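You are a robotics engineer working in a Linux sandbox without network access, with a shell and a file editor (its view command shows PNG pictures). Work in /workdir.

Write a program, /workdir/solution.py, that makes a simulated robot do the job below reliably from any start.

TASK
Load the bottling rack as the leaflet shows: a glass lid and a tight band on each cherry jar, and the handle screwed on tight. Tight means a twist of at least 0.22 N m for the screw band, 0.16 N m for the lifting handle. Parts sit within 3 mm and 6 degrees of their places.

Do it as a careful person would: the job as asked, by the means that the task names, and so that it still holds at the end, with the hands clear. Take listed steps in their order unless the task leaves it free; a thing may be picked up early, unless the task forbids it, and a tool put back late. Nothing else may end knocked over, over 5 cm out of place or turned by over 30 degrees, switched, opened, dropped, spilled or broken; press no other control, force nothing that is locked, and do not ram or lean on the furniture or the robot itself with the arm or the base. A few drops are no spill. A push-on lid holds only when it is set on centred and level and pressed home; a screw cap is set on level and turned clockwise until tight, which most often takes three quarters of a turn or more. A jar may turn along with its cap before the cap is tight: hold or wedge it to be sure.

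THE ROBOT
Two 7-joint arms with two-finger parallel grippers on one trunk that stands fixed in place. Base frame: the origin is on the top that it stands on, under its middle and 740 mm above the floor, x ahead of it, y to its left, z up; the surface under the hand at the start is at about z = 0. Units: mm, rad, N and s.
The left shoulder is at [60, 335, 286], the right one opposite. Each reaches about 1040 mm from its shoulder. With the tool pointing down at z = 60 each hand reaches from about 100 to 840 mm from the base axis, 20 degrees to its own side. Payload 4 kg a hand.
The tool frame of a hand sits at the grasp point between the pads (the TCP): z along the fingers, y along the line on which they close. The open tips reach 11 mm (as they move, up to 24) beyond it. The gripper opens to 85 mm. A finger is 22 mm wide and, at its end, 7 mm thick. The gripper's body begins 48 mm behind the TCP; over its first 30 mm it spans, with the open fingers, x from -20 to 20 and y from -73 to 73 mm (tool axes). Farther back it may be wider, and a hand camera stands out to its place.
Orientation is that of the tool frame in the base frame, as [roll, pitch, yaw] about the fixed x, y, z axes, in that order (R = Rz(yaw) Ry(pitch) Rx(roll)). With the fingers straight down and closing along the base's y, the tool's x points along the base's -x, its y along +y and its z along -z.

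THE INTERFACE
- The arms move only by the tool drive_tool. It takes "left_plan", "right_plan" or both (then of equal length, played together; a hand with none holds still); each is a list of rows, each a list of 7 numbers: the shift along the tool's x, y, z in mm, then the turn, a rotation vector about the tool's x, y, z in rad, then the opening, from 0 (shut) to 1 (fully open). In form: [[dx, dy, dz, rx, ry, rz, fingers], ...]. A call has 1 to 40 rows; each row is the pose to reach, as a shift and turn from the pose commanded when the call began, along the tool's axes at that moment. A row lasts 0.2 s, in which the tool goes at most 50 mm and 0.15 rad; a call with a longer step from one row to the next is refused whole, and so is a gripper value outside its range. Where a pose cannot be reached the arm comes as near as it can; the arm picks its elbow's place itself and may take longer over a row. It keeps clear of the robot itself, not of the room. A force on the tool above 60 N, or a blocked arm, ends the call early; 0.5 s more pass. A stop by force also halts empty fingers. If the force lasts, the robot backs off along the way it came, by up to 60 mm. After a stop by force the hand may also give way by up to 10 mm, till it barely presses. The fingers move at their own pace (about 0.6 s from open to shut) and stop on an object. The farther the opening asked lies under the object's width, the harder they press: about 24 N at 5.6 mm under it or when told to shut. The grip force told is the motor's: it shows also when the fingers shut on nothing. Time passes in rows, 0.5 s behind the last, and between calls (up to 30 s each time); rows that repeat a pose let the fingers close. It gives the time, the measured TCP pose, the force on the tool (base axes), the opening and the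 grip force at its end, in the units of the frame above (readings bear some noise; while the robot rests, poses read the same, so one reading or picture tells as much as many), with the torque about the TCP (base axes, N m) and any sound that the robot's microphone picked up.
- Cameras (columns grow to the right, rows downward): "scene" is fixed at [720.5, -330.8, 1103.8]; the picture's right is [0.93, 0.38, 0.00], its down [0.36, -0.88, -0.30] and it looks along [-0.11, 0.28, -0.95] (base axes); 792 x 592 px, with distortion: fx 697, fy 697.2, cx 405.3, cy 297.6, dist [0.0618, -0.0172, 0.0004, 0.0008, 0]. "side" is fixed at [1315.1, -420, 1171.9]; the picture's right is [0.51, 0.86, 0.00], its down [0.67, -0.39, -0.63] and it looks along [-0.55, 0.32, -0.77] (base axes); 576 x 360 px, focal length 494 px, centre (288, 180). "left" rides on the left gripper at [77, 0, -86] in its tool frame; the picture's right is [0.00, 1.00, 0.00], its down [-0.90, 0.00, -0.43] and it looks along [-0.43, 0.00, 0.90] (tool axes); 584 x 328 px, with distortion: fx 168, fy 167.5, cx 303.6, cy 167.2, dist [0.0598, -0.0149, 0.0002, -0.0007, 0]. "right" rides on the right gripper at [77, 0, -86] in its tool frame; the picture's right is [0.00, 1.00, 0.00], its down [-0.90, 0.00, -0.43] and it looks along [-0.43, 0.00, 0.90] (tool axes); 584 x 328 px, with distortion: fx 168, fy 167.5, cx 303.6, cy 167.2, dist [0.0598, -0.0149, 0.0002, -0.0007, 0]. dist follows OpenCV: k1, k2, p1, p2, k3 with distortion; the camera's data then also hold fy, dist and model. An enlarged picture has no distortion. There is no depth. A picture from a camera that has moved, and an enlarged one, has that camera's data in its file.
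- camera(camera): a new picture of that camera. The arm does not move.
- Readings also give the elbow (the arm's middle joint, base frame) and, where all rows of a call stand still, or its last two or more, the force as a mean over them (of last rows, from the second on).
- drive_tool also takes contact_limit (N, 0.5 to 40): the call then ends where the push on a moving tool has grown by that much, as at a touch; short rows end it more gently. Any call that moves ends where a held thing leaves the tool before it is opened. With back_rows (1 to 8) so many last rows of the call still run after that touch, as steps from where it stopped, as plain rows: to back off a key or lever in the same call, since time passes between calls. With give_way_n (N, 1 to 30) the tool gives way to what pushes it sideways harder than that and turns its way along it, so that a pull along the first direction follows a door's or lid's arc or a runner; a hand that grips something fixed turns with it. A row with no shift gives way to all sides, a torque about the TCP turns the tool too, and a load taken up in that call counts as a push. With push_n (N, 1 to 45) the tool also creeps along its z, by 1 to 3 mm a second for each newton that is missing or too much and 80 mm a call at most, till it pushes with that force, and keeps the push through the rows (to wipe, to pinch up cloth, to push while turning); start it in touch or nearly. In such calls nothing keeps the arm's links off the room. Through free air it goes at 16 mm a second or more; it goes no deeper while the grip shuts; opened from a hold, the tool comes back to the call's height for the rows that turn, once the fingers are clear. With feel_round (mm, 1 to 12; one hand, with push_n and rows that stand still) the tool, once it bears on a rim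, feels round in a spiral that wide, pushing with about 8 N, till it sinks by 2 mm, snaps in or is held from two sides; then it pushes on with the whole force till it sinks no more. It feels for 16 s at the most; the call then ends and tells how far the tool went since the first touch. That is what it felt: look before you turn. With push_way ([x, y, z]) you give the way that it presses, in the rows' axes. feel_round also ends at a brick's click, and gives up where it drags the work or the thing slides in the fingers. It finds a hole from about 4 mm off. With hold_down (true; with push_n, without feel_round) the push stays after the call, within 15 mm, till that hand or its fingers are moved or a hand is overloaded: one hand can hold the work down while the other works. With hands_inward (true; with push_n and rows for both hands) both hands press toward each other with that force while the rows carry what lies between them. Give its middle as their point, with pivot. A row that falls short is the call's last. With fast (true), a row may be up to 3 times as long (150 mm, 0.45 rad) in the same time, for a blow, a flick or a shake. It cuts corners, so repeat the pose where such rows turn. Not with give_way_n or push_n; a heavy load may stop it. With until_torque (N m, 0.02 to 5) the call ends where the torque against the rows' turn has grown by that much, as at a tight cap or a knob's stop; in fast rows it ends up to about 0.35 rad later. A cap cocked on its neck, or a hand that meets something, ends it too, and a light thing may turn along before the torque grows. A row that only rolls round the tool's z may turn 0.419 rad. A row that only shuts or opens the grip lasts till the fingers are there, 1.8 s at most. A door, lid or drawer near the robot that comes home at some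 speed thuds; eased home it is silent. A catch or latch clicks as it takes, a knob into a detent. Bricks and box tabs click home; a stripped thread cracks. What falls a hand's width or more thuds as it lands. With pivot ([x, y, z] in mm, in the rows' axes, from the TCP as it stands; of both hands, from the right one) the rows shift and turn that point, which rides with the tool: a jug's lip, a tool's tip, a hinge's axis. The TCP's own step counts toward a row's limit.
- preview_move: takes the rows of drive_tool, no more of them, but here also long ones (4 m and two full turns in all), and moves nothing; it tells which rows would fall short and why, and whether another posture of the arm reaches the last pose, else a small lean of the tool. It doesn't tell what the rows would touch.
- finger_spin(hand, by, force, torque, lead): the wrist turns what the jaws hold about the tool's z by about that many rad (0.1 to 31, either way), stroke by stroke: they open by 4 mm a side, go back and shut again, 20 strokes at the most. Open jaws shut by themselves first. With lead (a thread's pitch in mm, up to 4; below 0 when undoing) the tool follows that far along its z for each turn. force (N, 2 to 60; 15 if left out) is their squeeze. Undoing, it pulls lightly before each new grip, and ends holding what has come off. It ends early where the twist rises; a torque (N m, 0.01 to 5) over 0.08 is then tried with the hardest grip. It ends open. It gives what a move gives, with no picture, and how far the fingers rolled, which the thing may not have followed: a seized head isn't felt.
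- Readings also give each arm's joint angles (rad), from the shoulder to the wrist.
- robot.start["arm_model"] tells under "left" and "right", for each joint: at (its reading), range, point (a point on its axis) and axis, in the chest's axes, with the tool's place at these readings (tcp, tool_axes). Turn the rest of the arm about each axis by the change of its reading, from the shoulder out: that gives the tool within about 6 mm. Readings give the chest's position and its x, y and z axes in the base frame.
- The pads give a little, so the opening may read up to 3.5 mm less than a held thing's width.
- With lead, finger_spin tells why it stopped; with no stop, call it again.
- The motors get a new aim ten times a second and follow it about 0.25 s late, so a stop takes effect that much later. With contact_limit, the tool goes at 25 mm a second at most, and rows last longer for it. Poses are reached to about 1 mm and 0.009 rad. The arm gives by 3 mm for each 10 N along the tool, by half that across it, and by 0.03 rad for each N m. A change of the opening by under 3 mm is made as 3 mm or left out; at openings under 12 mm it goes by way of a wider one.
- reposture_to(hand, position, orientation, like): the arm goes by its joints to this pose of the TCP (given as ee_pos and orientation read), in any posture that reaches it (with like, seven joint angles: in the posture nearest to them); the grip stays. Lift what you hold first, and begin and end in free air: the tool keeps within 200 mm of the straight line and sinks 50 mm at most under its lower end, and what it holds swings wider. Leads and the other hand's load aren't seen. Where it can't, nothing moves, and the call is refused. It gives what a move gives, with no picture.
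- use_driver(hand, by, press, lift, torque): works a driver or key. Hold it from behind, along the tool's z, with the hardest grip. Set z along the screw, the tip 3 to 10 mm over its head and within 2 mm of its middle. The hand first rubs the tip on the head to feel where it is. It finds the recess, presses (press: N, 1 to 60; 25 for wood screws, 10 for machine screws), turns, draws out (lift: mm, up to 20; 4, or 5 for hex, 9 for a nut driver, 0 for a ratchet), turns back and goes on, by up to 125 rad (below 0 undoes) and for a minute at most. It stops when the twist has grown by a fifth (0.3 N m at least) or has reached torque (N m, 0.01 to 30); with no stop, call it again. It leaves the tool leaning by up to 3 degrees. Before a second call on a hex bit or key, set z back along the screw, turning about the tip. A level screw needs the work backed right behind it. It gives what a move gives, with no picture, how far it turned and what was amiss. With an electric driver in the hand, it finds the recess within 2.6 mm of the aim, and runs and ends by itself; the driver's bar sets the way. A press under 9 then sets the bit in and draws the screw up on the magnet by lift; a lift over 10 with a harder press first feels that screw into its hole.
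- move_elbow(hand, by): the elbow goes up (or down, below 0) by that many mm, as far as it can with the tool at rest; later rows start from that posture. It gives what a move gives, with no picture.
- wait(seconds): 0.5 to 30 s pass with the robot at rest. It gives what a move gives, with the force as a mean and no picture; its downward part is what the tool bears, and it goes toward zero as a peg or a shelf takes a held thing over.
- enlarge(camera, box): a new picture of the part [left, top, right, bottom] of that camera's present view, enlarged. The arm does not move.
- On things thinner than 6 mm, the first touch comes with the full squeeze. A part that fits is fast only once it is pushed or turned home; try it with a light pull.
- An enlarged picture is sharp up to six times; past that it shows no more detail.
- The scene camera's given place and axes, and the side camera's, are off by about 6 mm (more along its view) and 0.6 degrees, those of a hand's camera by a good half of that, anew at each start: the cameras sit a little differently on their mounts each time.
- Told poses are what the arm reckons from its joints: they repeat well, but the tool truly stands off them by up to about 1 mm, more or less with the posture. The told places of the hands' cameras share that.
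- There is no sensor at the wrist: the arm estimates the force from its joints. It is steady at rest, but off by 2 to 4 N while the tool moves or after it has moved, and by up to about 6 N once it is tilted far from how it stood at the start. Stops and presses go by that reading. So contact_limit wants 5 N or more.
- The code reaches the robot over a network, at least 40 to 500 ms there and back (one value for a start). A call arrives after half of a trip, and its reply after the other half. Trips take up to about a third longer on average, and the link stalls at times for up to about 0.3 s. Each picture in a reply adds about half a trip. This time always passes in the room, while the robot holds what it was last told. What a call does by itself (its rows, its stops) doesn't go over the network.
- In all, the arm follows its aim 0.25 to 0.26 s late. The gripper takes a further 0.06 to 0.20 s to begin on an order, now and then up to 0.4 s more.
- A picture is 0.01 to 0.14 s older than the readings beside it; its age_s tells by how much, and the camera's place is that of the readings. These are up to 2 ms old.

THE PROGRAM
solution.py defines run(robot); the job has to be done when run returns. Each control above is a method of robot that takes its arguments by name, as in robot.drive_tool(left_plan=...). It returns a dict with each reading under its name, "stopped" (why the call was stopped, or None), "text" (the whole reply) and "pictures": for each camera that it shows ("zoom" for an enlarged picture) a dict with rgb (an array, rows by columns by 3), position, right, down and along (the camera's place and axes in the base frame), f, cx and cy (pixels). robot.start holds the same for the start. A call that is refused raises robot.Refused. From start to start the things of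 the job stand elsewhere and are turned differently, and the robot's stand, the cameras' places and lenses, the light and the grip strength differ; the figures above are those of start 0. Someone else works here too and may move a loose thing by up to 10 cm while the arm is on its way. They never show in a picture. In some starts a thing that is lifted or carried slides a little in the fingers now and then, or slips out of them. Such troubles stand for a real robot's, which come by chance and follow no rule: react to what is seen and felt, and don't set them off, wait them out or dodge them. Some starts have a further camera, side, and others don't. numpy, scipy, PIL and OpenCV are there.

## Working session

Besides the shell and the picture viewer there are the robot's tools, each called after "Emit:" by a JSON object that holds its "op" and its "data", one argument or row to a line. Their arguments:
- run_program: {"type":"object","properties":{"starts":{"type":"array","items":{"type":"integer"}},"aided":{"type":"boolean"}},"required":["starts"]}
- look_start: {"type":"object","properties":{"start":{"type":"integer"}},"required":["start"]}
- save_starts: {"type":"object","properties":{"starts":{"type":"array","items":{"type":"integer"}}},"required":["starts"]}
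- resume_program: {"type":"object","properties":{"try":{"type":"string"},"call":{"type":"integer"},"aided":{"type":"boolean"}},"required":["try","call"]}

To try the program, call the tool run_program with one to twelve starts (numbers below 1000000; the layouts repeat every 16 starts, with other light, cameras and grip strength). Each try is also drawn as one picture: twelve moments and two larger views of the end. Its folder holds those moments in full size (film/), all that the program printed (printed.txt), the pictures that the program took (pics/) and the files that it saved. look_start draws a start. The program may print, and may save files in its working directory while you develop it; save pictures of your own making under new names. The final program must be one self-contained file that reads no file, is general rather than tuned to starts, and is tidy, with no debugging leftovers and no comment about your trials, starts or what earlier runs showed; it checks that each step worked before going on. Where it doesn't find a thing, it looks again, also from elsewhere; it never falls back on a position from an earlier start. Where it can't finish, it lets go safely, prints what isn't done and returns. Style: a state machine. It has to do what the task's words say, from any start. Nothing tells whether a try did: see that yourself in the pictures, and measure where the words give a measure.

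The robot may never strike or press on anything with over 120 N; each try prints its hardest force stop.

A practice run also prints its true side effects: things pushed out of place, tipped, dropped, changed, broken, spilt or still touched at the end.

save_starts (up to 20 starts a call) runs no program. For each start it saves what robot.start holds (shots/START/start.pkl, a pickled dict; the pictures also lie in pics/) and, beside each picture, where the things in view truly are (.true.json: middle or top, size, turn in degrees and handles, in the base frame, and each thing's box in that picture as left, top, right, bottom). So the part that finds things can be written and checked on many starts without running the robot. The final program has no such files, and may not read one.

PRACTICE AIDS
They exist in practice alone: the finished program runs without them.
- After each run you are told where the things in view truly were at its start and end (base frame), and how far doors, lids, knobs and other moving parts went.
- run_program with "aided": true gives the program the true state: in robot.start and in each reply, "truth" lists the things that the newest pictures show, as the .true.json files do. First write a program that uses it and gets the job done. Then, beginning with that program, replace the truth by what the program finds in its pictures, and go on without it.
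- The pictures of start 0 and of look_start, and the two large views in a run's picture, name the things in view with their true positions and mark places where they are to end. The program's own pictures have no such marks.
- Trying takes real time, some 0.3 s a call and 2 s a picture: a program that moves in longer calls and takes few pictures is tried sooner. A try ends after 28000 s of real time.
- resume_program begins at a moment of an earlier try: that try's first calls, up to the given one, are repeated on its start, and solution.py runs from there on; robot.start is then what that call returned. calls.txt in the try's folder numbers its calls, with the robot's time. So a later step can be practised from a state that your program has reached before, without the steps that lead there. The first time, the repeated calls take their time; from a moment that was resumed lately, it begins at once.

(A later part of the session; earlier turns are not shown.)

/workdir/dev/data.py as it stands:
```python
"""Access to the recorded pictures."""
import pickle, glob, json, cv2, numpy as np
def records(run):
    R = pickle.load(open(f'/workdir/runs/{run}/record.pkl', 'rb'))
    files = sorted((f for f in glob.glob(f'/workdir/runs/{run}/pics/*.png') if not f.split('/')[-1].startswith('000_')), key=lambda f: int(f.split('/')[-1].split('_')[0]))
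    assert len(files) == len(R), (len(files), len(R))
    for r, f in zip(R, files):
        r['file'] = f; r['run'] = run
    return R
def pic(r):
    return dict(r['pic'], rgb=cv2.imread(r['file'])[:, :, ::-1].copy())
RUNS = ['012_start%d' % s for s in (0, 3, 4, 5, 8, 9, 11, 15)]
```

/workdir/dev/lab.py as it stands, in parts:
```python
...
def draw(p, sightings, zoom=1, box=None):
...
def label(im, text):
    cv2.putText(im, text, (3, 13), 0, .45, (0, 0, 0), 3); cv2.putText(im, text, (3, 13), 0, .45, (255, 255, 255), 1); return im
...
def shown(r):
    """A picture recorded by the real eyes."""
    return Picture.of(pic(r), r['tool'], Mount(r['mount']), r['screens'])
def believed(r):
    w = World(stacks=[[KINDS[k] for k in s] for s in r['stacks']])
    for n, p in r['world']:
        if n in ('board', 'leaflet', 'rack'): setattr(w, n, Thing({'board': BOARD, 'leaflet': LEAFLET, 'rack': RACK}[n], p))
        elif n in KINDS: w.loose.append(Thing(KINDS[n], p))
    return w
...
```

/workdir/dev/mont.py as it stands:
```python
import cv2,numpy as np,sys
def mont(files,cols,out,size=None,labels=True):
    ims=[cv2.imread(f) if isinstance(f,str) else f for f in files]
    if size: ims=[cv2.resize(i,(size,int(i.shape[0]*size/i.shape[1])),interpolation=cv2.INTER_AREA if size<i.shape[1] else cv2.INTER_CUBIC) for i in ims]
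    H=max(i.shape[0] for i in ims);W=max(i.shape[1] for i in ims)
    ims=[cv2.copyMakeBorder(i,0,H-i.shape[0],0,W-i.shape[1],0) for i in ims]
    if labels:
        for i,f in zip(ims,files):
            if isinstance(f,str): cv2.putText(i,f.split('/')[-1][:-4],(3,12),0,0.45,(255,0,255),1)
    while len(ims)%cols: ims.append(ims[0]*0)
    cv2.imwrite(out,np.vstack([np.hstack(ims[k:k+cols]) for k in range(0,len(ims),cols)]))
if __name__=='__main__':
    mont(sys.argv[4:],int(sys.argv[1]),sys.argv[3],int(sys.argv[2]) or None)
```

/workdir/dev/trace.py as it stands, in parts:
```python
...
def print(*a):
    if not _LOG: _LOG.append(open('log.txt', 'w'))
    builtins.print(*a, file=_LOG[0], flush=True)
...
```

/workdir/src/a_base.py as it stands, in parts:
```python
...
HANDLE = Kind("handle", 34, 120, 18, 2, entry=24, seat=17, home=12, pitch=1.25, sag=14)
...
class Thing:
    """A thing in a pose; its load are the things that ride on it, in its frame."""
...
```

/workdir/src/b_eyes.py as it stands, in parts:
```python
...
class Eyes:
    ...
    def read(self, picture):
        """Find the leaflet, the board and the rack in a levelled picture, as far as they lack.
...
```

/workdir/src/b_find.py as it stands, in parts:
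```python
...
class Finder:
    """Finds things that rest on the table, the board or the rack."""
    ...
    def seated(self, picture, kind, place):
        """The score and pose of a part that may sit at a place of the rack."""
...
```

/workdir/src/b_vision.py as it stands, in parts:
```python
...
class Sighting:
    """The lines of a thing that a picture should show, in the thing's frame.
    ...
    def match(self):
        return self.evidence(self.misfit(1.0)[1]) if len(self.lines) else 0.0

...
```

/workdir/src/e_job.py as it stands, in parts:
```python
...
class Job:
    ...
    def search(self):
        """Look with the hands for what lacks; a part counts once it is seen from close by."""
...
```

Emit:
{"op": "run_program", "data": {
  "starts": [96,97,99,100,102,103,105,107,109,111],
  "aided": true
}}

```text
start 96: the program ran to its end; ended at 1065 s after 490 calls; force stops 0; side effects: none; picture: runs/025_start96/film.png
truly, at the start (base frame, mm): bottling rack middle [430.0, -44.0, 22.0], turned 0.0 degrees; cherry jar middle [107.0, 71.0, 46.0], turned 56.0 degrees; glass seal lid middle [509.0, 102.0, 17.0], turned 84.0 degrees; cherry jar middle [399.0, 88.0, 46.0], turned 8.0 degrees; glass seal lid middle [476.0, -176.0, 14.0], turned 173.0 degrees; cherry jar middle [130.0, -84.0, 46.0], turned 0.0 degrees; glass seal lid middle [691.0, 86.0, 17.0], turned 85.0 degrees; cherry jar middle [240.0, -84.0, 46.0], turned 0.0 degrees; glass seal lid middle [670.0, 10.0, 17.0], turned 4.0 degrees; screw band middle [668.0, -119.0, 21.0], turned 0.0 degrees; screw band middle [799.0, 99.0, 20.0], turned 155.0 degrees; screw band middle [806.0, -9.0, 19.0], turned 99.0 degrees; screw band middle [756.0, -119.0, 21.0], turned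 0.0 degrees; lifting handle middle [580.0, 71.0, 70.0], turned 0.0 degrees; bottling board middle [430.0, -24.0, 11.0], turned 0.0 degrees; bottling rack leaflet middle [773.0, 260.0, 133.0], turned 0.0 degrees
truly, at the end (base frame, mm): bottling rack middle [430.0, -44.0, 22.0], turned 0.0 degrees; cherry jar middle [473.0, 0.0, 53.0], turned 61.0 degrees; glass seal lid middle [387.0, -87.0, 90.0], turned 104.0 degrees; cherry jar middle [473.0, -86.0, 53.0], turned 0.0 degrees; glass seal lid middle [473.0, 0.0, 90.0], turned 159.0 degrees; cherry jar middle [387.0, -87.0, 53.0], turned 1.0 degrees; glass seal lid middle [387.0, -1.0, 90.0], turned 93.0 degrees; cherry jar middle [387.0, -1.0, 53.0], turned 0.0 degrees; glass seal lid middle [473.0, -86.0, 90.0], turned 20.0 degrees; screw band middle [387.0, -1.0, 88.0], turned -180.0 degrees; screw band middle [473.0, 0.0, 88.0], turned -18.0 degrees; screw band middle [473.0, -86.0, 88.0], turned -92.0 degrees; screw band middle [387.0, -87.0, 88.0], turned -164.0 degrees; lifting handle middle [512.0, -45.0, 36.0], turned -10.0 degrees
Not done: 1 x handle not fitted

start 97: the program ran to its end; ended at 1303 s after 604 calls; force stops 0; side effects: none; picture: runs/025_start97/film.png
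truly, at the start (base frame, mm): bottling rack middle [430.0, -44.0, 22.0], turned 0.0 degrees; cherry jar middle [147.0, 97.0, 46.0], turned -3.0 degrees; glass seal lid middle [486.0, 144.0, 7.0], turned 38.0 degrees; cherry jar middle [296.0, 97.0, 46.0], turned -167.0 degrees; glass seal lid middle [580.0, -119.0, 17.0], turned 0.0 degrees; cherry jar middle [130.0, -84.0, 46.0], turned 0.0 degrees; glass seal lid middle [686.0, 65.0, 17.0], turned 45.0 degrees; cherry jar middle [240.0, -84.0, 46.0], turned 0.0 degrees; glass seal lid middle [681.0, -13.0, 17.0], turned -145.0 degrees; screw band middle [668.0, -119.0, 21.0], turned 0.0 degrees; screw band middle [796.0, 49.0, 21.0], turned -167.0 degrees; screw band middle [820.0, -44.0, 16.0], turned 27.0 degrees; screw band middle [824.0, -172.0, 15.0], turned 44.0 degrees; lifting handle middle [580.0, 71.0, 70.0], turned 0.0 degrees; bottling board middle [430.0, -24.0, 11.0], turned 0.0 degrees
truly, at the end (base frame, mm): bottling rack middle [430.0, -44.0, 22.0], turned 0.0 degrees; cherry jar middle [387.0, -87.0, 53.0], turned 2.0 degrees; glass seal lid middle [387.0, -87.0, 90.0], turned 58.0 degrees; cherry jar middle [473.0, -86.0, 53.0], turned -179.0 degrees; glass seal lid middle [387.0, -1.0, 90.0], turned 21.0 degrees; cherry jar middle [387.0, -1.0, 53.0], turned 0.0 degrees; glass seal lid middle [473.0, -1.0, 90.0], turned 28.0 degrees; cherry jar middle [473.0, -1.0, 53.0], turned 1.0 degrees; glass seal lid middle [473.0, -87.0, 90.0], turned -138.0 degrees; screw band middle [387.0, -1.0, 88.0], turned 161.0 degrees; screw band middle [387.0, -87.0, 88.0], turned 29.0 degrees; screw band middle [473.0, -1.0, 88.0], turned -168.0 degrees; screw band middle [473.0, -86.0, 88.0], turned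 -125.0 degrees; lifting handle middle [430.0, -44.0, 82.0], turned 0.0 degrees
The rack is loaded.

start 99: the program ran to its end; ended at 1663 s after 650 calls; force stops 0; side effects: none; picture: runs/025_start99/film.png
truly, at the start (base frame, mm): bottling rack middle [401.0, -10.0, 22.0], turned -123.0 degrees; cherry jar middle [189.0, 118.0, 46.0], turned 70.0 degrees; glass seal lid middle [563.0, 127.0, 15.0], turned -173.0 degrees; cherry jar middle [240.0, 36.0, 46.0], turned 0.0 degrees; glass seal lid middle [571.0, -68.0, 17.0], turned 171.0 degrees; cherry jar middle [130.0, -84.0, 46.0], turned 0.0 degrees; glass seal lid middle [668.0, 71.0, 17.0], turned 0.0 degrees; cherry jar middle [240.0, -84.0, 46.0], turned 0.0 degrees; glass seal lid middle [668.0, -24.0, 17.0], turned 0.0 degrees; screw band middle [668.0, -119.0, 21.0], turned 0.0 degrees; screw band middle [737.0, 94.0, 21.0], turned 155.0 degrees; screw band middle [777.0, -1.0, 21.0], turned 71.0 degrees; screw band middle [826.0, -148.0, 15.0], turned 119.0 degrees; lifting handle middle [580.0, 71.0, 70.0], turned 0.0 degrees; bottling board middle [430.0, -24.0, 11.0], turned 0.0 degrees
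truly, at the end (base frame, mm): bottling rack middle [401.0, -10.0, 22.0], turned -123.0 degrees; cherry jar middle [414.0, -69.0, 53.0], turned 119.0 degrees; glass seal lid middle [413.0, -69.0, 90.0], turned -121.0 degrees; cherry jar middle [460.0, 3.0, 53.0], turned -2.0 degrees; glass seal lid middle [341.0, -22.0, 90.0], turned 168.0 degrees; cherry jar middle [341.0, -22.0, 53.0], turned -3.0 degrees; glass seal lid middle [461.0, 3.0, 90.0], turned -3.0 degrees; cherry jar middle [388.0, 50.0, 53.0], turned -1.0 degrees; glass seal lid middle [387.0, 50.0, 90.0], turned 7.0 degrees; screw band middle [341.0, -22.0, 88.0], turned -174.0 degrees; screw band middle [388.0, 50.0, 88.0], turned -26.0 degrees; screw band middle [414.0, -69.0, 88.0], turned -101.0 degrees; screw band middle [460.0, 3.0, 88.0], turned -58.0 degrees; lifting handle middle [488.0, 60.0, 35.0], turned -48.0 degrees
Not done: 1 x handle not fitted

start 100: the program ran to its end; ended at 1048 s after 554 calls; force stops 0; side effects: none; picture: runs/025_start100/film.png
truly, at the start (base frame, mm): bottling rack middle [430.0, -44.0, 22.0], turned 0.0 degrees; cherry jar middle [197.0, 120.0, 46.0], turned 43.0 degrees; glass seal lid middle [506.0, 136.0, 12.0], turned 106.0 degrees; cherry jar middle [331.0, 96.0, 46.0], turned 147.0 degrees; glass seal lid middle [481.0, -193.0, 7.0], turned -46.0 degrees; cherry jar middle [130.0, -84.0, 46.0], turned 0.0 degrees; glass seal lid middle [684.0, 105.0, 17.0], turned 6.0 degrees; cherry jar middle [240.0, -84.0, 46.0], turned 0.0 degrees; glass seal lid middle [668.0, -24.0, 17.0], turned 0.0 degrees; screw band middle [828.0, -102.0, 11.0], turned -82.0 degrees; screw band middle [747.0, 85.0, 21.0], turned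 93.0 degrees; screw band middle [799.0, -12.0, 21.0], turned 150.0 degrees; screw band middle [756.0, -119.0, 21.0], turned 0.0 degrees; lifting handle middle [580.0, 71.0, 70.0], turned 0.0 degrees; bottling board middle [430.0, -24.0, 11.0], turned 0.0 degrees
truly, at the end (base frame, mm): bottling rack middle [430.0, -44.0, 22.0], turned 0.0 degrees; cherry jar middle [473.0, -1.0, 53.0], turned 59.0 degrees; glass seal lid middle [387.0, -88.0, 90.0], turned 122.0 degrees; cherry jar middle [472.0, -87.0, 53.0], turned 120.0 degrees; glass seal lid middle [386.0, -1.0, 90.0], turned -62.0 degrees; cherry jar middle [386.0, -87.0, 53.0], turned 1.0 degrees; glass seal lid middle [472.0, -87.0, 90.0], turned 7.0 degrees; cherry jar middle [387.0, -1.0, 53.0], turned -2.0 degrees; glass seal lid middle [472.0, 0.0, 90.0], turned 2.0 degrees; screw band middle [473.0, -1.0, 88.0], turned 102.0 degrees; screw band middle [386.0, -87.0, 88.0], turned -66.0 degrees; screw band middle [472.0, -87.0, 88.0], turned -58.0 degrees; screw band middle [387.0, -1.0, 88.0], turned -168.0 degrees; lifting handle middle [430.0, -44.0, 82.0], turned 0.0 degrees
The rack is loaded.

start 102: the program ran to its end; ended at 2654 s after 1120 calls; force stops 0; side effects: none; picture: runs/025_start102/film.png
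truly, at the start (base frame, mm): bottling rack middle [430.0, -44.0, 22.0], turned 0.0 degrees; cherry jar middle [136.0, 69.0, 46.0], turned 167.0 degrees; glass seal lid middle [601.0, -37.0, 17.0], turned -56.0 degrees; cherry jar middle [331.0, 108.0, 46.0], turned 159.0 degrees; glass seal lid middle [580.0, -119.0, 17.0], turned 0.0 degrees; cherry jar middle [130.0, -84.0, 46.0], turned 0.0 degrees; glass seal lid middle [668.0, 71.0, 17.0], turned 0.0 degrees; cherry jar middle [240.0, -84.0, 46.0], turned 0.0 degrees; glass seal lid middle [668.0, -24.0, 17.0], turned 0.0 degrees; screw band middle [668.0, -119.0, 21.0], turned 0.0 degrees; screw band middle [778.0, 74.0, 21.0], turned 21.0 degrees; screw band middle [781.0, -26.0, 21.0], turned 168.0 degrees; screw band middle [818.0, -148.0, 16.0], turned 100.0 degrees; lifting handle middle [580.0, 71.0, 70.0], turned 0.0 degrees; bottling board middle [430.0, -24.0, 11.0], turned 0.0 degrees
truly, at the end (base frame, mm): bottling rack middle [429.0, -35.0, 22.0], turned -82.0 degrees; cherry jar middle [477.0, -72.0, 53.0], turned 99.0 degrees; glass seal lid middle [380.0, 1.0, 90.0], turned -129.0 degrees; cherry jar middle [392.0, -84.0, 53.0], turned 98.0 degrees; glass seal lid middle [465.0, 14.0, 90.0], turned -65.0 degrees; cherry jar middle [380.0, 2.0, 53.0], turned -82.0 degrees; glass seal lid middle [477.0, -72.0, 90.0], turned -78.0 degrees; cherry jar middle [465.0, 14.0, 53.0], turned -82.0 degrees; glass seal lid middle [392.0, -83.0, 90.0], turned -77.0 degrees; screw band middle [465.0, 14.0, 88.0], turned 96.0 degrees; screw band middle [392.0, -84.0, 88.0], turned 112.0 degrees; screw band middle [380.0, 2.0, 88.0], turned -85.0 degrees; screw band middle [477.0, -72.0, 88.0],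 turned -167.0 degrees; lifting handle middle [429.0, -35.0, 85.0], turned -108.0 degrees
Not done: 1 x handle not fitted

start 103: the program ran to its end; ended at 2172 s after 989 calls; force stops 0; side effects: none; picture: runs/025_start103/film.png
truly, at the start (base frame, mm): bottling rack middle [416.0, 31.0, 22.0], turned -87.0 degrees; cherry jar middle [177.0, 153.0, 40.0], turned 157.0 degrees; glass seal lid middle [555.0, -45.0, 17.0], turned 109.0 degrees; cherry jar middle [271.0, 56.0, 46.0], turned 68.0 degrees; glass seal lid middle [490.0, -186.0, 9.0], turned -141.0 degrees; cherry jar middle [130.0, -84.0, 46.0], turned 0.0 degrees; glass seal lid middle [678.0, 32.0, 17.0], turned -177.0 degrees; cherry jar middle [240.0, -84.0, 46.0], turned 0.0 degrees; glass seal lid middle [668.0, -24.0, 17.0], turned 0.0 degrees; screw band middle [668.0, -119.0, 21.0], turned 0.0 degrees; screw band middle [782.0, 76.0, 21.0], turned 155.0 degrees; screw band middle [755.0, -44.0, 21.0], turned -176.0 degrees; screw band middle [855.0, -129.0, 11.0], turned 113.0 degrees; lifting handle middle [580.0, 71.0, 70.0], turned 0.0 degrees; bottling board middle [430.0, -24.0, 11.0], turned 0.0 degrees; bottling rack leaflet middle [805.0, 243.0, 133.0], turned -1.0 degrees
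truly, at the end (base frame, mm): bottling rack middle [416.0, 31.0, 22.0], turned -87.0 degrees; cherry jar middle [457.0, 76.0, 53.0], turned 151.0 degrees; glass seal lid middle [371.0, 73.0, 90.0], turned 114.0 degrees; cherry jar middle [461.0, -10.0, 53.0], turned 92.0 degrees; glass seal lid middle [456.0, 76.0, 90.0], turned -132.0 degrees; cherry jar middle [375.0, -13.0, 53.0], turned -27.0 degrees; glass seal lid middle [375.0, -14.0, 90.0], turned -172.0 degrees; cherry jar middle [371.0, 73.0, 53.0], turned -27.0 degrees; glass seal lid middle [461.0, -10.0, 90.0], turned 10.0 degrees; screw band middle [441.0, 28.0, 47.0], turned 9.0 degrees; screw band middle [375.0, -13.0, 88.0], turned -16.0 degrees; screw band middle [371.0, 73.0, 88.0], turned -9.0 degrees; screw band middle [457.0, 76.0, 88.0], turned -55.0 degrees; lifting handle middle [580.0, 71.0, 70.0], turned 0.0 degrees
Not done: 1 x band not fitted; 1 x handle not fitted

start 105: the program ran to its end; ended at 2402 s after 1142 calls; force stops 0; side effects: none; picture: runs/025_start105/film.png
truly, at the start (base frame, mm): bottling rack middle [430.0, -44.0, 22.0], turned 0.0 degrees; cherry jar middle [130.0, 36.0, 46.0], turned 0.0 degrees; glass seal lid middle [458.0, 89.0, 17.0], turned -154.0 degrees; cherry jar middle [209.0, 135.0, 43.0], turned -148.0 degrees; glass seal lid middle [580.0, -119.0, 17.0], turned 0.0 degrees; cherry jar middle [130.0, -84.0, 46.0], turned 0.0 degrees; glass seal lid middle [684.0, 113.0, 17.0], turned -20.0 degrees; cherry jar middle [240.0, -84.0, 46.0], turned 0.0 degrees; glass seal lid middle [677.0, -35.0, 17.0], turned 160.0 degrees; screw band middle [668.0, -119.0, 21.0], turned 0.0 degrees; screw band middle [756.0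, 71.0, 21.0], turned 0.0 degrees; screw band middle [772.0, -25.0, 21.0], turned -103.0 degrees; screw band middle [829.0, -117.0, 11.0], turned 0.0 degrees; lifting handle middle [580.0, 71.0, 70.0], turned 0.0 degrees; bottling board middle [430.0, -24.0, 11.0], turned 0.0 degrees; bottling rack leaflet middle [834.0, 256.0, 133.0], turned -1.0 degrees
truly, at the end (base frame, mm): bottling rack middle [437.0, -42.0, 22.0], turned -102.0 degrees; cherry jar middle [488.0, -9.0, 53.0], turned -102.0 degrees; glass seal lid middle [404.0, 8.0, 90.0], turned 118.0 degrees; cherry jar middle [404.0, 9.0, 53.0], turned 138.0 degrees; glass seal lid middle [488.0, -9.0, 90.0], turned -94.0 degrees; cherry jar middle [386.0, -76.0, 53.0], turned -102.0 degrees; glass seal lid middle [471.0, -93.0, 90.0], turned -129.0 degrees; cherry jar middle [471.0, -93.0, 53.0], turned -103.0 degrees; glass seal lid middle [387.0, -75.0, 90.0], turned 57.0 degrees; screw band middle [488.0, -9.0, 88.0], turned 84.0 degrees; screw band middle [386.0, -76.0, 88.0], turned 53.0 degrees; screw band middle [404.0, 9.0, 88.0], turned -10.0 degrees; screw band middle [471.0, -93.0, 88.0], turned 61.0 degrees; lifting handle middle [437.0, -42.0, 83.0], turned 63.0 degrees
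Not done: 1 x handle not fitted

start 107: the program ran to its end; ended at 1230 s after 626 calls; force stops 0; side effects: none; picture: runs/025_start107/film.png
truly, at the start (base frame, mm): bottling rack middle [421.0, -29.0, 22.0], turned -110.0 degrees; cherry jar middle [183.0, 68.0, 46.0], turned -5.0 degrees; glass seal lid middle [604.0, -26.0, 17.0], turned -104.0 degrees; cherry jar middle [499.0, 140.0, 42.0], turned -94.0 degrees; glass seal lid middle [480.0, -196.0, 7.0], turned -154.0 degrees; cherry jar middle [130.0, -84.0, 46.0], turned 0.0 degrees; glass seal lid middle [668.0, 71.0, 17.0], turned 0.0 degrees; cherry jar middle [240.0, -84.0, 46.0], turned 0.0 degrees; glass seal lid middle [701.0, -33.0, 17.0], turned -1.0 degrees; screw band middle [668.0, -119.0, 21.0], turned 0.0 degrees; screw band middle [743.0, 92.0, 21.0], turned -53.0 degrees; screw band middle [810.0, -17.0, 18.0], turned -26.0 degrees; screw band middle [815.0, -141.0, 17.0], turned 172.0 degrees; lifting handle middle [580.0, 71.0, 70.0], turned 0.0 degrees; bottling board middle [430.0, -24.0, 11.0], turned 0.0 degrees
truly, at the end (base frame, mm): bottling rack middle [420.0, -33.0, 22.0], turned -111.0 degrees; cherry jar middle [445.0, -89.0, 53.0], turned 9.0 degrees; glass seal lid middle [365.0, -58.0, 90.0], turned -101.0 degrees; cherry jar middle [365.0, -58.0, 53.0], turned -112.0 degrees; glass seal lid middle [395.0, 22.0, 90.0], turned -171.0 degrees; cherry jar middle [395.0, 22.0, 53.0], turned 10.0 degrees; glass seal lid middle [445.0, -88.0, 90.0], turned -31.0 degrees; cherry jar middle [475.0, -8.0, 53.0], turned 69.0 degrees; glass seal lid middle [475.0, -8.0, 90.0], turned 14.0 degrees; screw band middle [365.0, -58.0, 88.0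], turned 176.0 degrees; screw band middle [395.0, 22.0, 88.0], turned 123.0 degrees; screw band middle [445.0, -89.0, 88.0], turned 144.0 degrees; screw band middle [475.0, -8.0, 88.0], turned -28.0 degrees; lifting handle middle [420.0, -33.0, 82.0], turned 69.0 degrees
The rack is loaded.

start 109: the program ran to its end; ended at 916 s after 458 calls; force stops 0; side effects: none; picture: runs/025_start109/film.png
truly, at the start (base frame, mm): bottling rack middle [430.0, -44.0, 22.0], turned 0.0 degrees; cherry jar middle [120.0, 40.0, 46.0], turned -90.0 degrees; glass seal lid middle [575.0, 9.0, 17.0], turned 142.0 degrees; cherry jar middle [315.0, 88.0, 46.0], turned -99.0 degrees; glass seal lid middle [487.0, -183.0, 12.0], turned 86.0 degrees; cherry jar middle [130.0, -84.0, 46.0], turned 0.0 degrees; glass seal lid middle [673.0, 51.0, 17.0], turned -7.0 degrees; cherry jar middle [240.0, -84.0, 46.0], turned 0.0 degrees; glass seal lid middle [698.0, -32.0, 17.0], turned 86.0 degrees; screw band middle [668.0, -119.0, 21.0], turned 0.0 degrees; screw band middle [756.0, 103.0, 21.0], turned -28.0 degrees; screw band middle [799.0, -49.0, 21.0], turned -96.0 degrees; screw band middle [820.0, -139.0, 16.0], turned -151.0 degrees; lifting handle middle [580.0, 71.0, 70.0], turned 0.0 degrees; bottling board middle [430.0, -24.0, 11.0], turned 0.0 degrees
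truly, at the end (base frame, mm): bottling rack middle [430.0, -44.0, 22.0], turned 0.0 degrees; cherry jar middle [387.0, -87.0, 53.0], turned -60.0 degrees; glass seal lid middle [386.0, -87.0, 90.0], turned 110.0 degrees; cherry jar middle [473.0, -87.0, 53.0], turned -120.0 degrees; glass seal lid middle [435.0, -18.0, 32.0], turned 100.0 degrees; cherry jar middle [387.0, 0.0, 53.0], turned 0.0 degrees; glass seal lid middle [387.0, 0.0, 90.0], turned -18.0 degrees; cherry jar middle [473.0, 0.0, 53.0], turned 0.0 degrees; glass seal lid middle [473.0, -87.0, 90.0], turned 95.0 degrees; screw band middle [668.0, -119.0, 21.0], turned 0.0 degrees; screw band middle [756.0, 103.0, 21.0], turned -28.0 degrees; screw band middle [799.0, -49.0, 21.0], turned -96.0 degrees; screw band middle [820.0, -139.0, 16.0], turned -151.0 degrees; lifting handle middle [580.0, 71.0, 70.0], turned 0.0 degrees
Not done: 1 x lid not fitted; 4 x band not fitted; 1 x handle not fitted

start 111: the program ran to its end; ended at 1614 s after 686 calls; force stops 0; side effects: none; picture: runs/025_start111/film.png
truly, at the start (base frame, mm): bottling rack middle [419.0, 138.0, 18.0], turned 10.0 degrees; cherry jar middle [111.0, 119.0, 46.0], turned 127.0 degrees; glass seal lid middle [562.0, -6.0, 17.0], turned -133.0 degrees; cherry jar middle [455.0, -33.0, 46.0], turned 108.0 degrees; glass seal lid middle [471.0, -148.0, 17.0], turned 138.0 degrees; cherry jar middle [130.0, -84.0, 46.0], turned 0.0 degrees; glass seal lid middle [668.0, 71.0, 17.0], turned 0.0 degrees; cherry jar middle [240.0, -84.0, 46.0], turned 0.0 degrees; glass seal lid middle [668.0, -24.0, 17.0], turned 0.0 degrees; screw band middle [668.0, -119.0, 21.0], turned 0.0 degrees; screw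 band middle [788.0, 111.0, 18.0], turned 79.0 degrees; screw band middle [810.0, 1.0, 18.0], turned -61.0 degrees; screw band middle [824.0, -114.0, 16.0], turned -146.0 degrees; lifting handle middle [580.0, 71.0, 70.0], turned 0.0 degrees; bottling board middle [430.0, -24.0, 11.0], turned 0.0 degrees; bottling rack leaflet middle [830.0, 261.0, 133.0], turned 0.0 degrees
truly, at the end (base frame, mm): bottling rack middle [329.0, 29.0, 22.0], turned 11.0 degrees; cherry jar middle [294.0, -22.0, 53.0], turned -169.0 degrees; glass seal lid middle [294.0, -21.0, 90.0], turned -138.0 degrees; cherry jar middle [278.0, 63.0, 53.0], turned 131.0 degrees; glass seal lid middle [278.0, 62.0, 90.0], turned 159.0 degrees; cherry jar middle [378.0, -5.0, 53.0], turned 11.0 degrees; glass seal lid middle [363.0, 79.0, 90.0], turned 14.0 degrees; cherry jar middle [363.0, 79.0, 53.0], turned 11.0 degrees; glass seal lid middle [378.0, -5.0, 90.0], turned 11.0 degrees; screw band middle [278.0, 63.0, 88.0], turned 171.0 degrees; screw band middle [294.0, -22.0, 88.0], turned -121.0 degrees; screw band middle [363.0, 79.0, 88.0], turned 94.0 degrees; screw band middle [378.0, -5.0, 88.0], turned 1.0 degrees; lifting handle middle [329.0, 29.0, 82.0], turned 11.0 degrees
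The rack is loaded.
```

```bash
cd /workdir; python3 dev/sum.py 025 22 96 99 102 105 | cut -c1-170
```

```text
== start96 [1065  moves 18 staged 4 examined 5 | Not done: 1 x handle not fitted
  224 carry: DROP band row 2/15 over [210 5 23.]
  228 ~ examine #109 band at [641 -39 20.]: ['1.54'] err [-0.3 -0 -0 ] tilt 1/0 yaw 0.0 missing 0
  254 carry: DROP handle row 15/19 over [0 -1 101.]
  258 ~ examine #127 handle at [430 -44 65.]: ['0.83'] err [-0.6 -0.3 1.6] tilt 81/80 yaw 0.0 missing 0
  263 choose: no handle is in sight and in reach
  267 ~ examine #138 handle at [452 -44 58.]: ['0.92'] err [-0.4 -0.3 1 ] tilt 80/80 yaw 0.0 missing 0
  272 choose: no handle is in sight and in reach
  276 ~ examine #149 handle at [452 -44 57.]: ['0.86'] err [-0.5 -0.6 0.2] tilt 81/80 yaw 0.0 missing 0
  281 choose: no handle is in sight and in reach
  285 ~ examine #160 handle at [452 -44 57.]: ['0.91'] err [-0.6 -0.1 1.9] tilt 81/80 yaw 0.0 missing 0
  290 choose: no handle is in sight and in reach
== start99 [1662  moves 22 staged 6 examined 13 | Not done: 1 x handle not fitted
  3 ~ search #9 stacks [0, 0, 0, 0, 0] loose j j j j h b b b15 b l l l rack [397.5 -1.5 10 ] 57 board [424.9 -15.1]
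  4 ~ search #18 stacks [0, 0, 0, 0, 0] loose j j j j h b b b15 b l l l rack [397.5 -1.5 10 ] 57 board [424.9 -15.1]
  7 ~ examine #31 lid at [557 125 15.]: ['0.83'] err [-0.2 -2 -1 ] tilt 34/37 yaw 0.0 missing 0
  16 carry: DROP jar row 13/15 over [43 -43 59.]
  18 recover: the left arm fell short
  23 ~ examine #48 jar at [473 4 46.]: ['0.98'] err [-0.5 0.2 -0.1] tilt 31/31 yaw 0.9 missing 0
  24 ~ examine #50 lid at [563 121 15.]: ['1.08'] err [-0.2 -1.6 -1 ] tilt 37/37 yaw 0.0 missing 0
  104 carry: DROP lid row 8/17 over [15 -102 85.]
  108 ~ examine #95 lid at [512 -58 17.]: ['1.08'] err [-0.1 -0.3 -1.5] tilt 1/0 yaw 0.0 missing 1
  109 ~ examine #97 lid at [563 121 15.]: ['0.94'] err [-0.4 -1.4 -0.7] tilt 35/36 yaw 0.0 missing 0
  228 carry: DROP band row 6/18 over [62 -158 52.]
  232 ~ examine #150 band at [585 -46 20.]: ['1.32'] err [0.2 0.5 -0.1] tilt 1/0 yaw 0.0 missing 0
  319 carry: DROP handle row 6/19 over [137 -51 51.]
  323 ~ examine #191 handle at [495 75 40.]: ['0.66'] err [-0.2 1.3 0.2] tilt 74/74 yaw 0.0 missing 0
  328 choose: no handle is in sight and in reach
  332 ~ examine #202 handle at [543 77 49.]: ['0.61'] err [1.2 2.1 1.4] tilt 71/74 yaw 0.0 missing 1
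  333 ~ examine #204 handle at [401 -10 56.]: ['0.73'] err [0.7 1.2 -0.1] tilt 75/74 yaw 0.0 missing 0
  336 [1354 +0 cpu 0.3] choose right handle at [545 76 19.] tilt 75 -> None [549 -70 10.] pitch 60 cost 14.0
  338 [1392 +0 cpu 0.4] choose right handle at [545 76 19.] tilt 75 -> None [549 -70 10.] pitch 60 cost 14.0
  343 choose: no handle is in sight and in reach
  347 ~ examine #216 handle at [544 75 47.]: ['0.59'] err [1.2 2.3 1.1] tilt 72/74 yaw 0.0 missing 1
  348 ~ examine #218 handle at [401 -10 56.]: ['0.70'] err [0.7 1.2 1 ] tilt 75/74 yaw 0.0 missing 0
== start102 [2639  moves 38 staged 18 examined 14 | Not done: 1 x handle not fitted
  98 carry: there is no way to carry the lid
  157 ~ look #84 band 1.84 moved 1.1 tilt 0 err [-1.5 1.6 -2.6] tilt 0/0 yaw 0.0
  187 ~ look #94 band 1.81 moved 0.7 tilt 1 err [-1.5 1.4 -2.6] tilt 1/0 yaw 0.0
  253 screw: FEIGNED in regrip
  259 ~ placed #128 False 0.45 err [0.1 0.1 -0.5] tilt 0/0 yaw 3.5
  261 retake: the handle is not on its thread
  265 ~ examine #138 handle at [430 -44 54.]: ['1.12'] err [-0.9 0.6 0.9] tilt 0/0 yaw -0.4 missing 0
  286 carry: DROP handle row 6/15 over [0 1 51.]
  290 ~ examine #151 handle at [429 -43 66.]: ['1.23'] err [-0 0.7 1.4] tilt 1/0 yaw 0.1 missing 0
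  328 set_in: the rack is not where it was
  366 ~ look #158 handle 0.74 moved 1.0 tilt 1 err [1 1.1 -13.9] tilt 1/0 yaw -1.4
  372 ~ look #168 handle 0.59 moved 0.9 tilt 1 err [2.2 1 -14 ] tilt 1/0 yaw -0.1
  376 grasp: the handle is not where it was
  380 ~ examine #179 handle at [429 -44 40.]: ['0.87'] err [13.5 -13.5 5 ] tilt 23/0 yaw -0.0 missing 0
  384 ~ look #181 handle 1.28 moved 3.8 tilt 25 err [14.8 -14.5 5.1] tilt 25/0 yaw 0.2
  386 ~ look #182 handle 1.26 moved 2.2 tilt 25 err [14.3 -15.4 4.9] tilt 25/0 yaw -0.0
  410 ~ held #183 0.46 slid [0.3 4.3 -4.3] 2 err [-0 1.7 0.8] tilt 2/0 yaw 0.0
  419 ~ look #184 handle 0.64 moved 5.2 tilt 0 err [-3.5 -2.1 -14 ] tilt 0/0 yaw -0.3
  424 approach: the handle is not where it was
  428 ~ examine #195 handle at [560 -73 40.]: ['1.15'] err [-0.6 1 0.2] tilt 1/0 yaw -0.1 missing 0
  466 set_in: the rack is not where it was
  502 ~ look #202 handle 0.56 moved 4.9 tilt 0 err [-3 -2 -14.] tilt 0/0 yaw -0.1
== start105 [2395  moves 37 staged 17 examined 10 | Not done: 1 x handle not fitted
  26 carry: DROP jar row 4/19 over [273 43 58.]
  30 ~ examine #31 jar at [128 -82 46.]: ['1.07'] err [-0.1 0 0.9] tilt 0/0 yaw -0.2 missing 0
  121 carry: DROP lid row 3/16 over [-224 -5 22.]
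  125 ~ examine #83 lid at [675 -36 17.]: ['1.09'] err [0.3 -0 -1 ] tilt 0/0 yaw 0.0 missing 0
  209 ~ look #112 band 1.82 moved 1.4 tilt 0 err [-0.3 -0.1 -2.9] tilt 0/0 yaw 0.0
  244 ~ held #124 0.70 slid [0.2 -0 -0.5] 2 err [-0.3 0.1 -2.6] tilt 1/2 yaw 0.0
  260 screw: FEIGNED in regrip
  279 ~ held #144 0.44 slid [0.4 1.9 -9.7] 1 err [0.1 0.5 0.2] tilt 1/0 yaw -0.5
  284 screw: FEIGNED in regrip
  290 ~ placed #156 False 0.40 err [1 -1.9 0.9] tilt 0/0 yaw 3.2
  292 retake: the handle is not on its thread
  296 ~ examine #166 handle at [430 -43 53.]: ['1.15'] err [-0.2 -0.9 0.9] tilt 0/0 yaw 0.2 missing 0
  332 set_in: the rack is not where it was
  374 ~ look #173 handle 0.60 moved 4.2 tilt 0 err [-1.3 -3.8 -12 ] tilt 0/0 yaw 0.2
  382 approach: the handle is not where it was
  386 ~ examine #193 handle at [429 -47 40.]: ['1.16'] err [-0.3 -0.9 0.6] tilt 0/0 yaw 0.2 missing 0
  419 set_in: the rack is not where it was
  455 ~ look #200 handle 0.68 moved 2.9 tilt 1 err [-0.5 -3.3 -12.1] tilt 1/0 yaw 0.2
  461 ~ look #210 handle 0.56 moved 3.5 tilt 0 err [-2.4 -6 -12 ] tilt 0/0 yaw -0.4
  463 ~ look #211 handle 0.55 moved 6.3 tilt 1 err [-0.7 -1.6 -11.7] tilt 1/0 yaw 0.4
  466 carry: DROP handle row 2/18 over [0 2 49.]
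  470 ~ examine #221 handle at [430 -43 65.]: ['1.15'] err [-0.1 -0.5 1.2] tilt 0/0 yaw 0.1 missing 0
```

```bash
cd /workdir; python3 - <<'E'
import glob,re,collections
C=collections.Counter(); n=0
for d in sorted(glob.glob('runs/0*_start*')):
    try: L=open(d+'/log.txt').read().split('\n')
    except: continue
    if any('DROP' in l or 'FEIGNED' in l for l in L) or int(d[5:8])<8: continue
    n+=1; kind=None
    for i,l in enumerate(L):
        m=re.search(r'choose \w+ (\w+) at',l)
        if m: kind=m[1]
        m=re.match(r'([a-z_]+): (.*)',l)
        if m and m[1] in ('carry','set_in','screw','tighten','set_aside','let_go','retake','grasp','recover'):
            r=re.search(r'row (\d+)',l)
            print(d[5:],kind,m[1],r[1] if r else '',re.sub('.*hand\): ','',m[2])[:50],'|',L[-3][:22])
print(n)
E
```

```text
012_start11 jar carry 8 the held thing left the tool; the commanded pose i | Not done: 4 x jar
012_start11 jar grasp  the fingers met something 16 mm before the grasp | Not done: 4 x jar
012_start11 jar grasp  the fingers met something 17 mm before the grasp | Not done: 4 x jar
012_start11 jar grasp  the fingers met something 17 mm before the grasp | Not done: 4 x jar
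012_start11 jar grasp  the fingers met something 17 mm before the grasp | Not done: 4 x jar
012_start11 jar grasp  the fingers met something 17 mm before the grasp | Not done: 4 x jar
012_start11 jar grasp 2 the held thing left the tool; the commanded pose i | Not done: 4 x jar
012_start11 jar grasp  the fingers met something 19 mm before the grasp | Not done: 4 x jar
012_start11 jar grasp  the fingers met something 18 mm before the grasp | Not done: 4 x jar
012_start11 jar grasp  the fingers met something 17 mm before the grasp | Not done: 4 x jar
012_start11 jar grasp 1 the held thing left the tool; the commanded pose i | Not done: 4 x jar
012_start11 jar grasp  the fingers met something 17 mm before the grasp | Not done: 4 x jar
012_start11 jar grasp  the fingers met something 20 mm before the grasp | Not done: 4 x jar
012_start11 jar grasp  the fingers met something 16 mm before the grasp | Not done: 4 x jar
012_start11 jar grasp 2 the held thing left the tool; the commanded pose i | Not done: 4 x jar
012_start11 jar grasp  the fingers met something 17 mm before the grasp | Not done: 4 x jar
012_start11 jar recover 3 the held thing left the tool; the commanded pose i | Not done: 4 x jar
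012_start11 jar grasp  the fingers met something 15 mm before the grasp | Not done: 4 x jar
012_start11 jar grasp  the fingers met something 21 mm before the grasp | Not done: 4 x jar
012_start11 jar grasp  the fingers met something 10 mm before the grasp | Not done: 4 x jar
012_start11 jar grasp 2 the held thing left the tool; the commanded pose i | Not done: 4 x jar
012_start11 jar grasp  the fingers met something 13 mm before the grasp | Not done: 4 x jar
012_start11 jar grasp  the fingers met something 13 mm before the grasp | Not done: 4 x jar
012_start11 jar grasp  the fingers met something 10 mm before the grasp | Not done: 4 x jar
012_start11 jar grasp  the fingers met something 13 mm before the grasp | Not done: 4 x jar
012_start11 jar grasp  the fingers met something 11 mm before the grasp | Not done: 4 x jar
012_start11 jar recover 3 the held thing left the tool; the commanded pose i | Not done: 4 x jar
012_start11 jar grasp  the fingers met something 8 mm before the grasp | Not done: 4 x jar
012_start11 jar grasp  the fingers met something 16 mm before the grasp | Not done: 4 x jar
012_start11 jar grasp  the fingers met something 13 mm before the grasp | Not done: 4 x jar
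012_start11 jar recover 1 the held thing left the tool; the commanded pose i | Not done: 4 x jar
012_start9 jar grasp  the jar is not in the fingers | The rack is loaded.
015_start1 handle tighten  the wrist has no room to turn | Not done: the handle a
015_start12 jar carry  the right arm fell short | Not done: 1 x lid not 
015_start12 lid let_go  the lid doesn't sit in its place | Not done: 1 x lid not 
015_start12 lid let_go  the lid doesn't sit in its place | Not done: 1 x lid not 
015_start12 lid grasp  the lid is not in the fingers | Not done: 1 x lid not 
015_start12 lid let_go  the lid doesn't sit in its place | Not done: 1 x lid not 
015_start12 lid let_go  the lid doesn't sit in its place | Not done: 1 x lid not 
015_start12 lid let_go  the lid doesn't sit in its place | Not done: 1 x lid not 
015_start31 rack grasp  the rack is not where it was | Not done: 4 x jar not 
015_start31 rack grasp  the rack is not where it was | Not done: 4 x jar not 
015_start31 rack grasp  the rack is not where it was | Not done: 4 x jar not 
015_start31 rack grasp  the rack is not where it was | Not done: 4 x jar not 
015_start31 rack grasp  the rack is not where it was | Not done: 4 x jar not 
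015_start31 rack grasp  the rack is not where it was | Not done: 4 x jar not 
015_start31 rack grasp  the rack is not where it was | Not done: 4 x jar not 
015_start31 rack grasp  the rack is not where it was | Not done: 4 x jar not 
015_start31 rack grasp  the rack is not where it was | Not done: 4 x jar not 
015_start31 rack grasp  the rack is not where it was | Not done: 4 x jar not 
015_start31 rack grasp  the rack is not where it was | Not done: 4 x jar not 
015_start31 rack grasp  the rack is not where it was | Not done: 4 x jar not 
015_start31 rack grasp  the rack is not where it was | Not done: 4 x jar not 
015_start31 rack grasp  the rack is not where it was | Not done: 4 x jar not 
015_start31 rack grasp  the rack is not where it was | Not done: 4 x jar not 
015_start31 rack grasp  the rack is not where it was | Not done: 4 x jar not 
015_start31 rack grasp  the rack is not where it was | Not done: 4 x jar not 
015_start31 rack grasp  the rack is not where it was | Not done: 4 x jar not 
015_start31 rack grasp  the rack is not where it was | Not done: 4 x jar not 
015_start31 rack grasp  the rack is not where it was | Not done: 4 x jar not 
015_start31 rack grasp  the rack is not where it was | Not done: 4 x jar not 
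015_start31 rack grasp  the rack is not where it was | Not done: 4 x jar not 
015_start31 rack grasp  the rack is not where it was | Not done: 4 x jar not 
015_start31 rack grasp  the rack is not where it was | Not done: 4 x jar not 
015_start31 rack grasp  the rack is not where it was | Not done: 4 x jar not 
015_start31 rack grasp  the rack is not where it was | Not done: 4 x jar not 
015_start31 rack grasp  the rack is not where it was | Not done: 4 x jar not 
015_start31 rack grasp  the rack is not where it was | Not done: 4 x jar not 
015_start31 rack grasp  the rack is not where it was | Not done: 4 x jar not 
015_start31 rack grasp  the rack is not where it was | Not done: 4 x jar not 
015_start6 lid grasp  the lid is not where it was | The rack is loaded.
015_start6 band carry 11 the held thing left the tool; the commanded pose i | The rack is loaded.
019_start44 band carry 7 the held thing left the tool; the commanded pose i | The rack is loaded.
021_start52 lid carry 13 the held thing left the tool; the commanded pose i | The rack is loaded.
021_start53 jar grasp  the jar is not where it was | Not done: 1 x jar not 
021_start56 band grasp  the band is not where it was | The rack is loaded.
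021_start61 jar carry 3 the held thing left the tool; the commanded pose i | The rack is loaded.
021_start61 jar carry 9 the held thing left the tool; the commanded pose i | The rack is loaded.
022_start55 lid grasp  the lid is not where it was | The rack is loaded.
022_start57 jar grasp  the jar is not where it was | The rack is loaded.
023_start67 handle set_in  the handle doesn't go into its seat | Not done: 1 x handle n
023_start67 handle set_in  the handle doesn't go into its seat | Not done: 1 x handle n
023_start67 handle let_go  the handle is not where it was | Not done: 1 x handle n
023_start67 handle let_go  the handle is not where it was | Not done: 1 x handle n
023_start69 band carry 12 the held thing left the tool; the commanded pose i | The rack is loaded.
023_start71 jar carry 3 the held thing left the tool; the commanded pose i | The rack is loaded.
023_start71 lid carry 2 the held thing left the tool; the commanded pose i | The rack is loaded.
023_start75 lid carry 6 the held thing left the tool; the commanded pose i | The rack is loaded.
024_start80 jar grasp  the jar is not where it was | The rack is loaded.
024_start85 jar carry 3 the held thing left the tool; the commanded pose i | The rack is loaded.
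024_start85 jar carry 3 the held thing left the tool; the commanded pose i | The rack is loaded.
024_start92 jar carry 3 the held thing left the tool; the commanded pose i | The rack is loaded.
024_start92 lid carry 9 the held thing left the tool; the commanded pose i | The rack is loaded.
024_start92 band carry 2 the held thing left the tool; the commanded pose i | The rack is loaded.
76<stdin>:14: SyntaxWarning: invalid escape sequence '\)'
```

```bash
cd /workdir; cat > /tmp/g14.py <<'E'
exec(open('/workdir/dev/lab.py').read())
ims=[]
for run,i in (('025_start102',128),('025_start105',156),('025_start96',127),('025_start96',128),('025_start99',191),('025_start99',192),('025_start103',-1),('025_start109',-1)):
    R=records(run); r=R[i] if i>0 else [r for r in R if r['tag']=='examine'][-1]; p=shown(r); S=[]
    if r['tag']=='placed':
        s,q=Finder(believed(r)).seated(p,HANDLE,4); S=[Sighting(p,Thing(HANDLE,q))]; print(s,[x for x in r['truth'] if 'handle' in x['name']])
    ims.append(label(draw(p,S,1),f'{run} {i}'))
cv2.imwrite('/tmp/m.png',np.vstack([np.hstack(ims[k:k+2]) for k in range(0,8,2)]))
E
OMP_NUM_THREADS=1 python3 /tmp/g14.py
```

```text
0.45149367400410834 [{'name': 'lifting handle', 'centre': [430.0, -44.0, 84.0], 'size': [68.0, 18.0, 120.0], 'yaw': -124.0, 'tilt': 0, 'foot_top_z': [24.0, 144.0]}]
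0.4040002577718692 [{'name': 'lifting handle', 'centre': [430.0, -43.0, 82.0], 'size': [68.0, 18.0, 120.0], 'yaw': 66.0, 'tilt': 0, 'foot_top_z': [22.0, 142.0]}]
```

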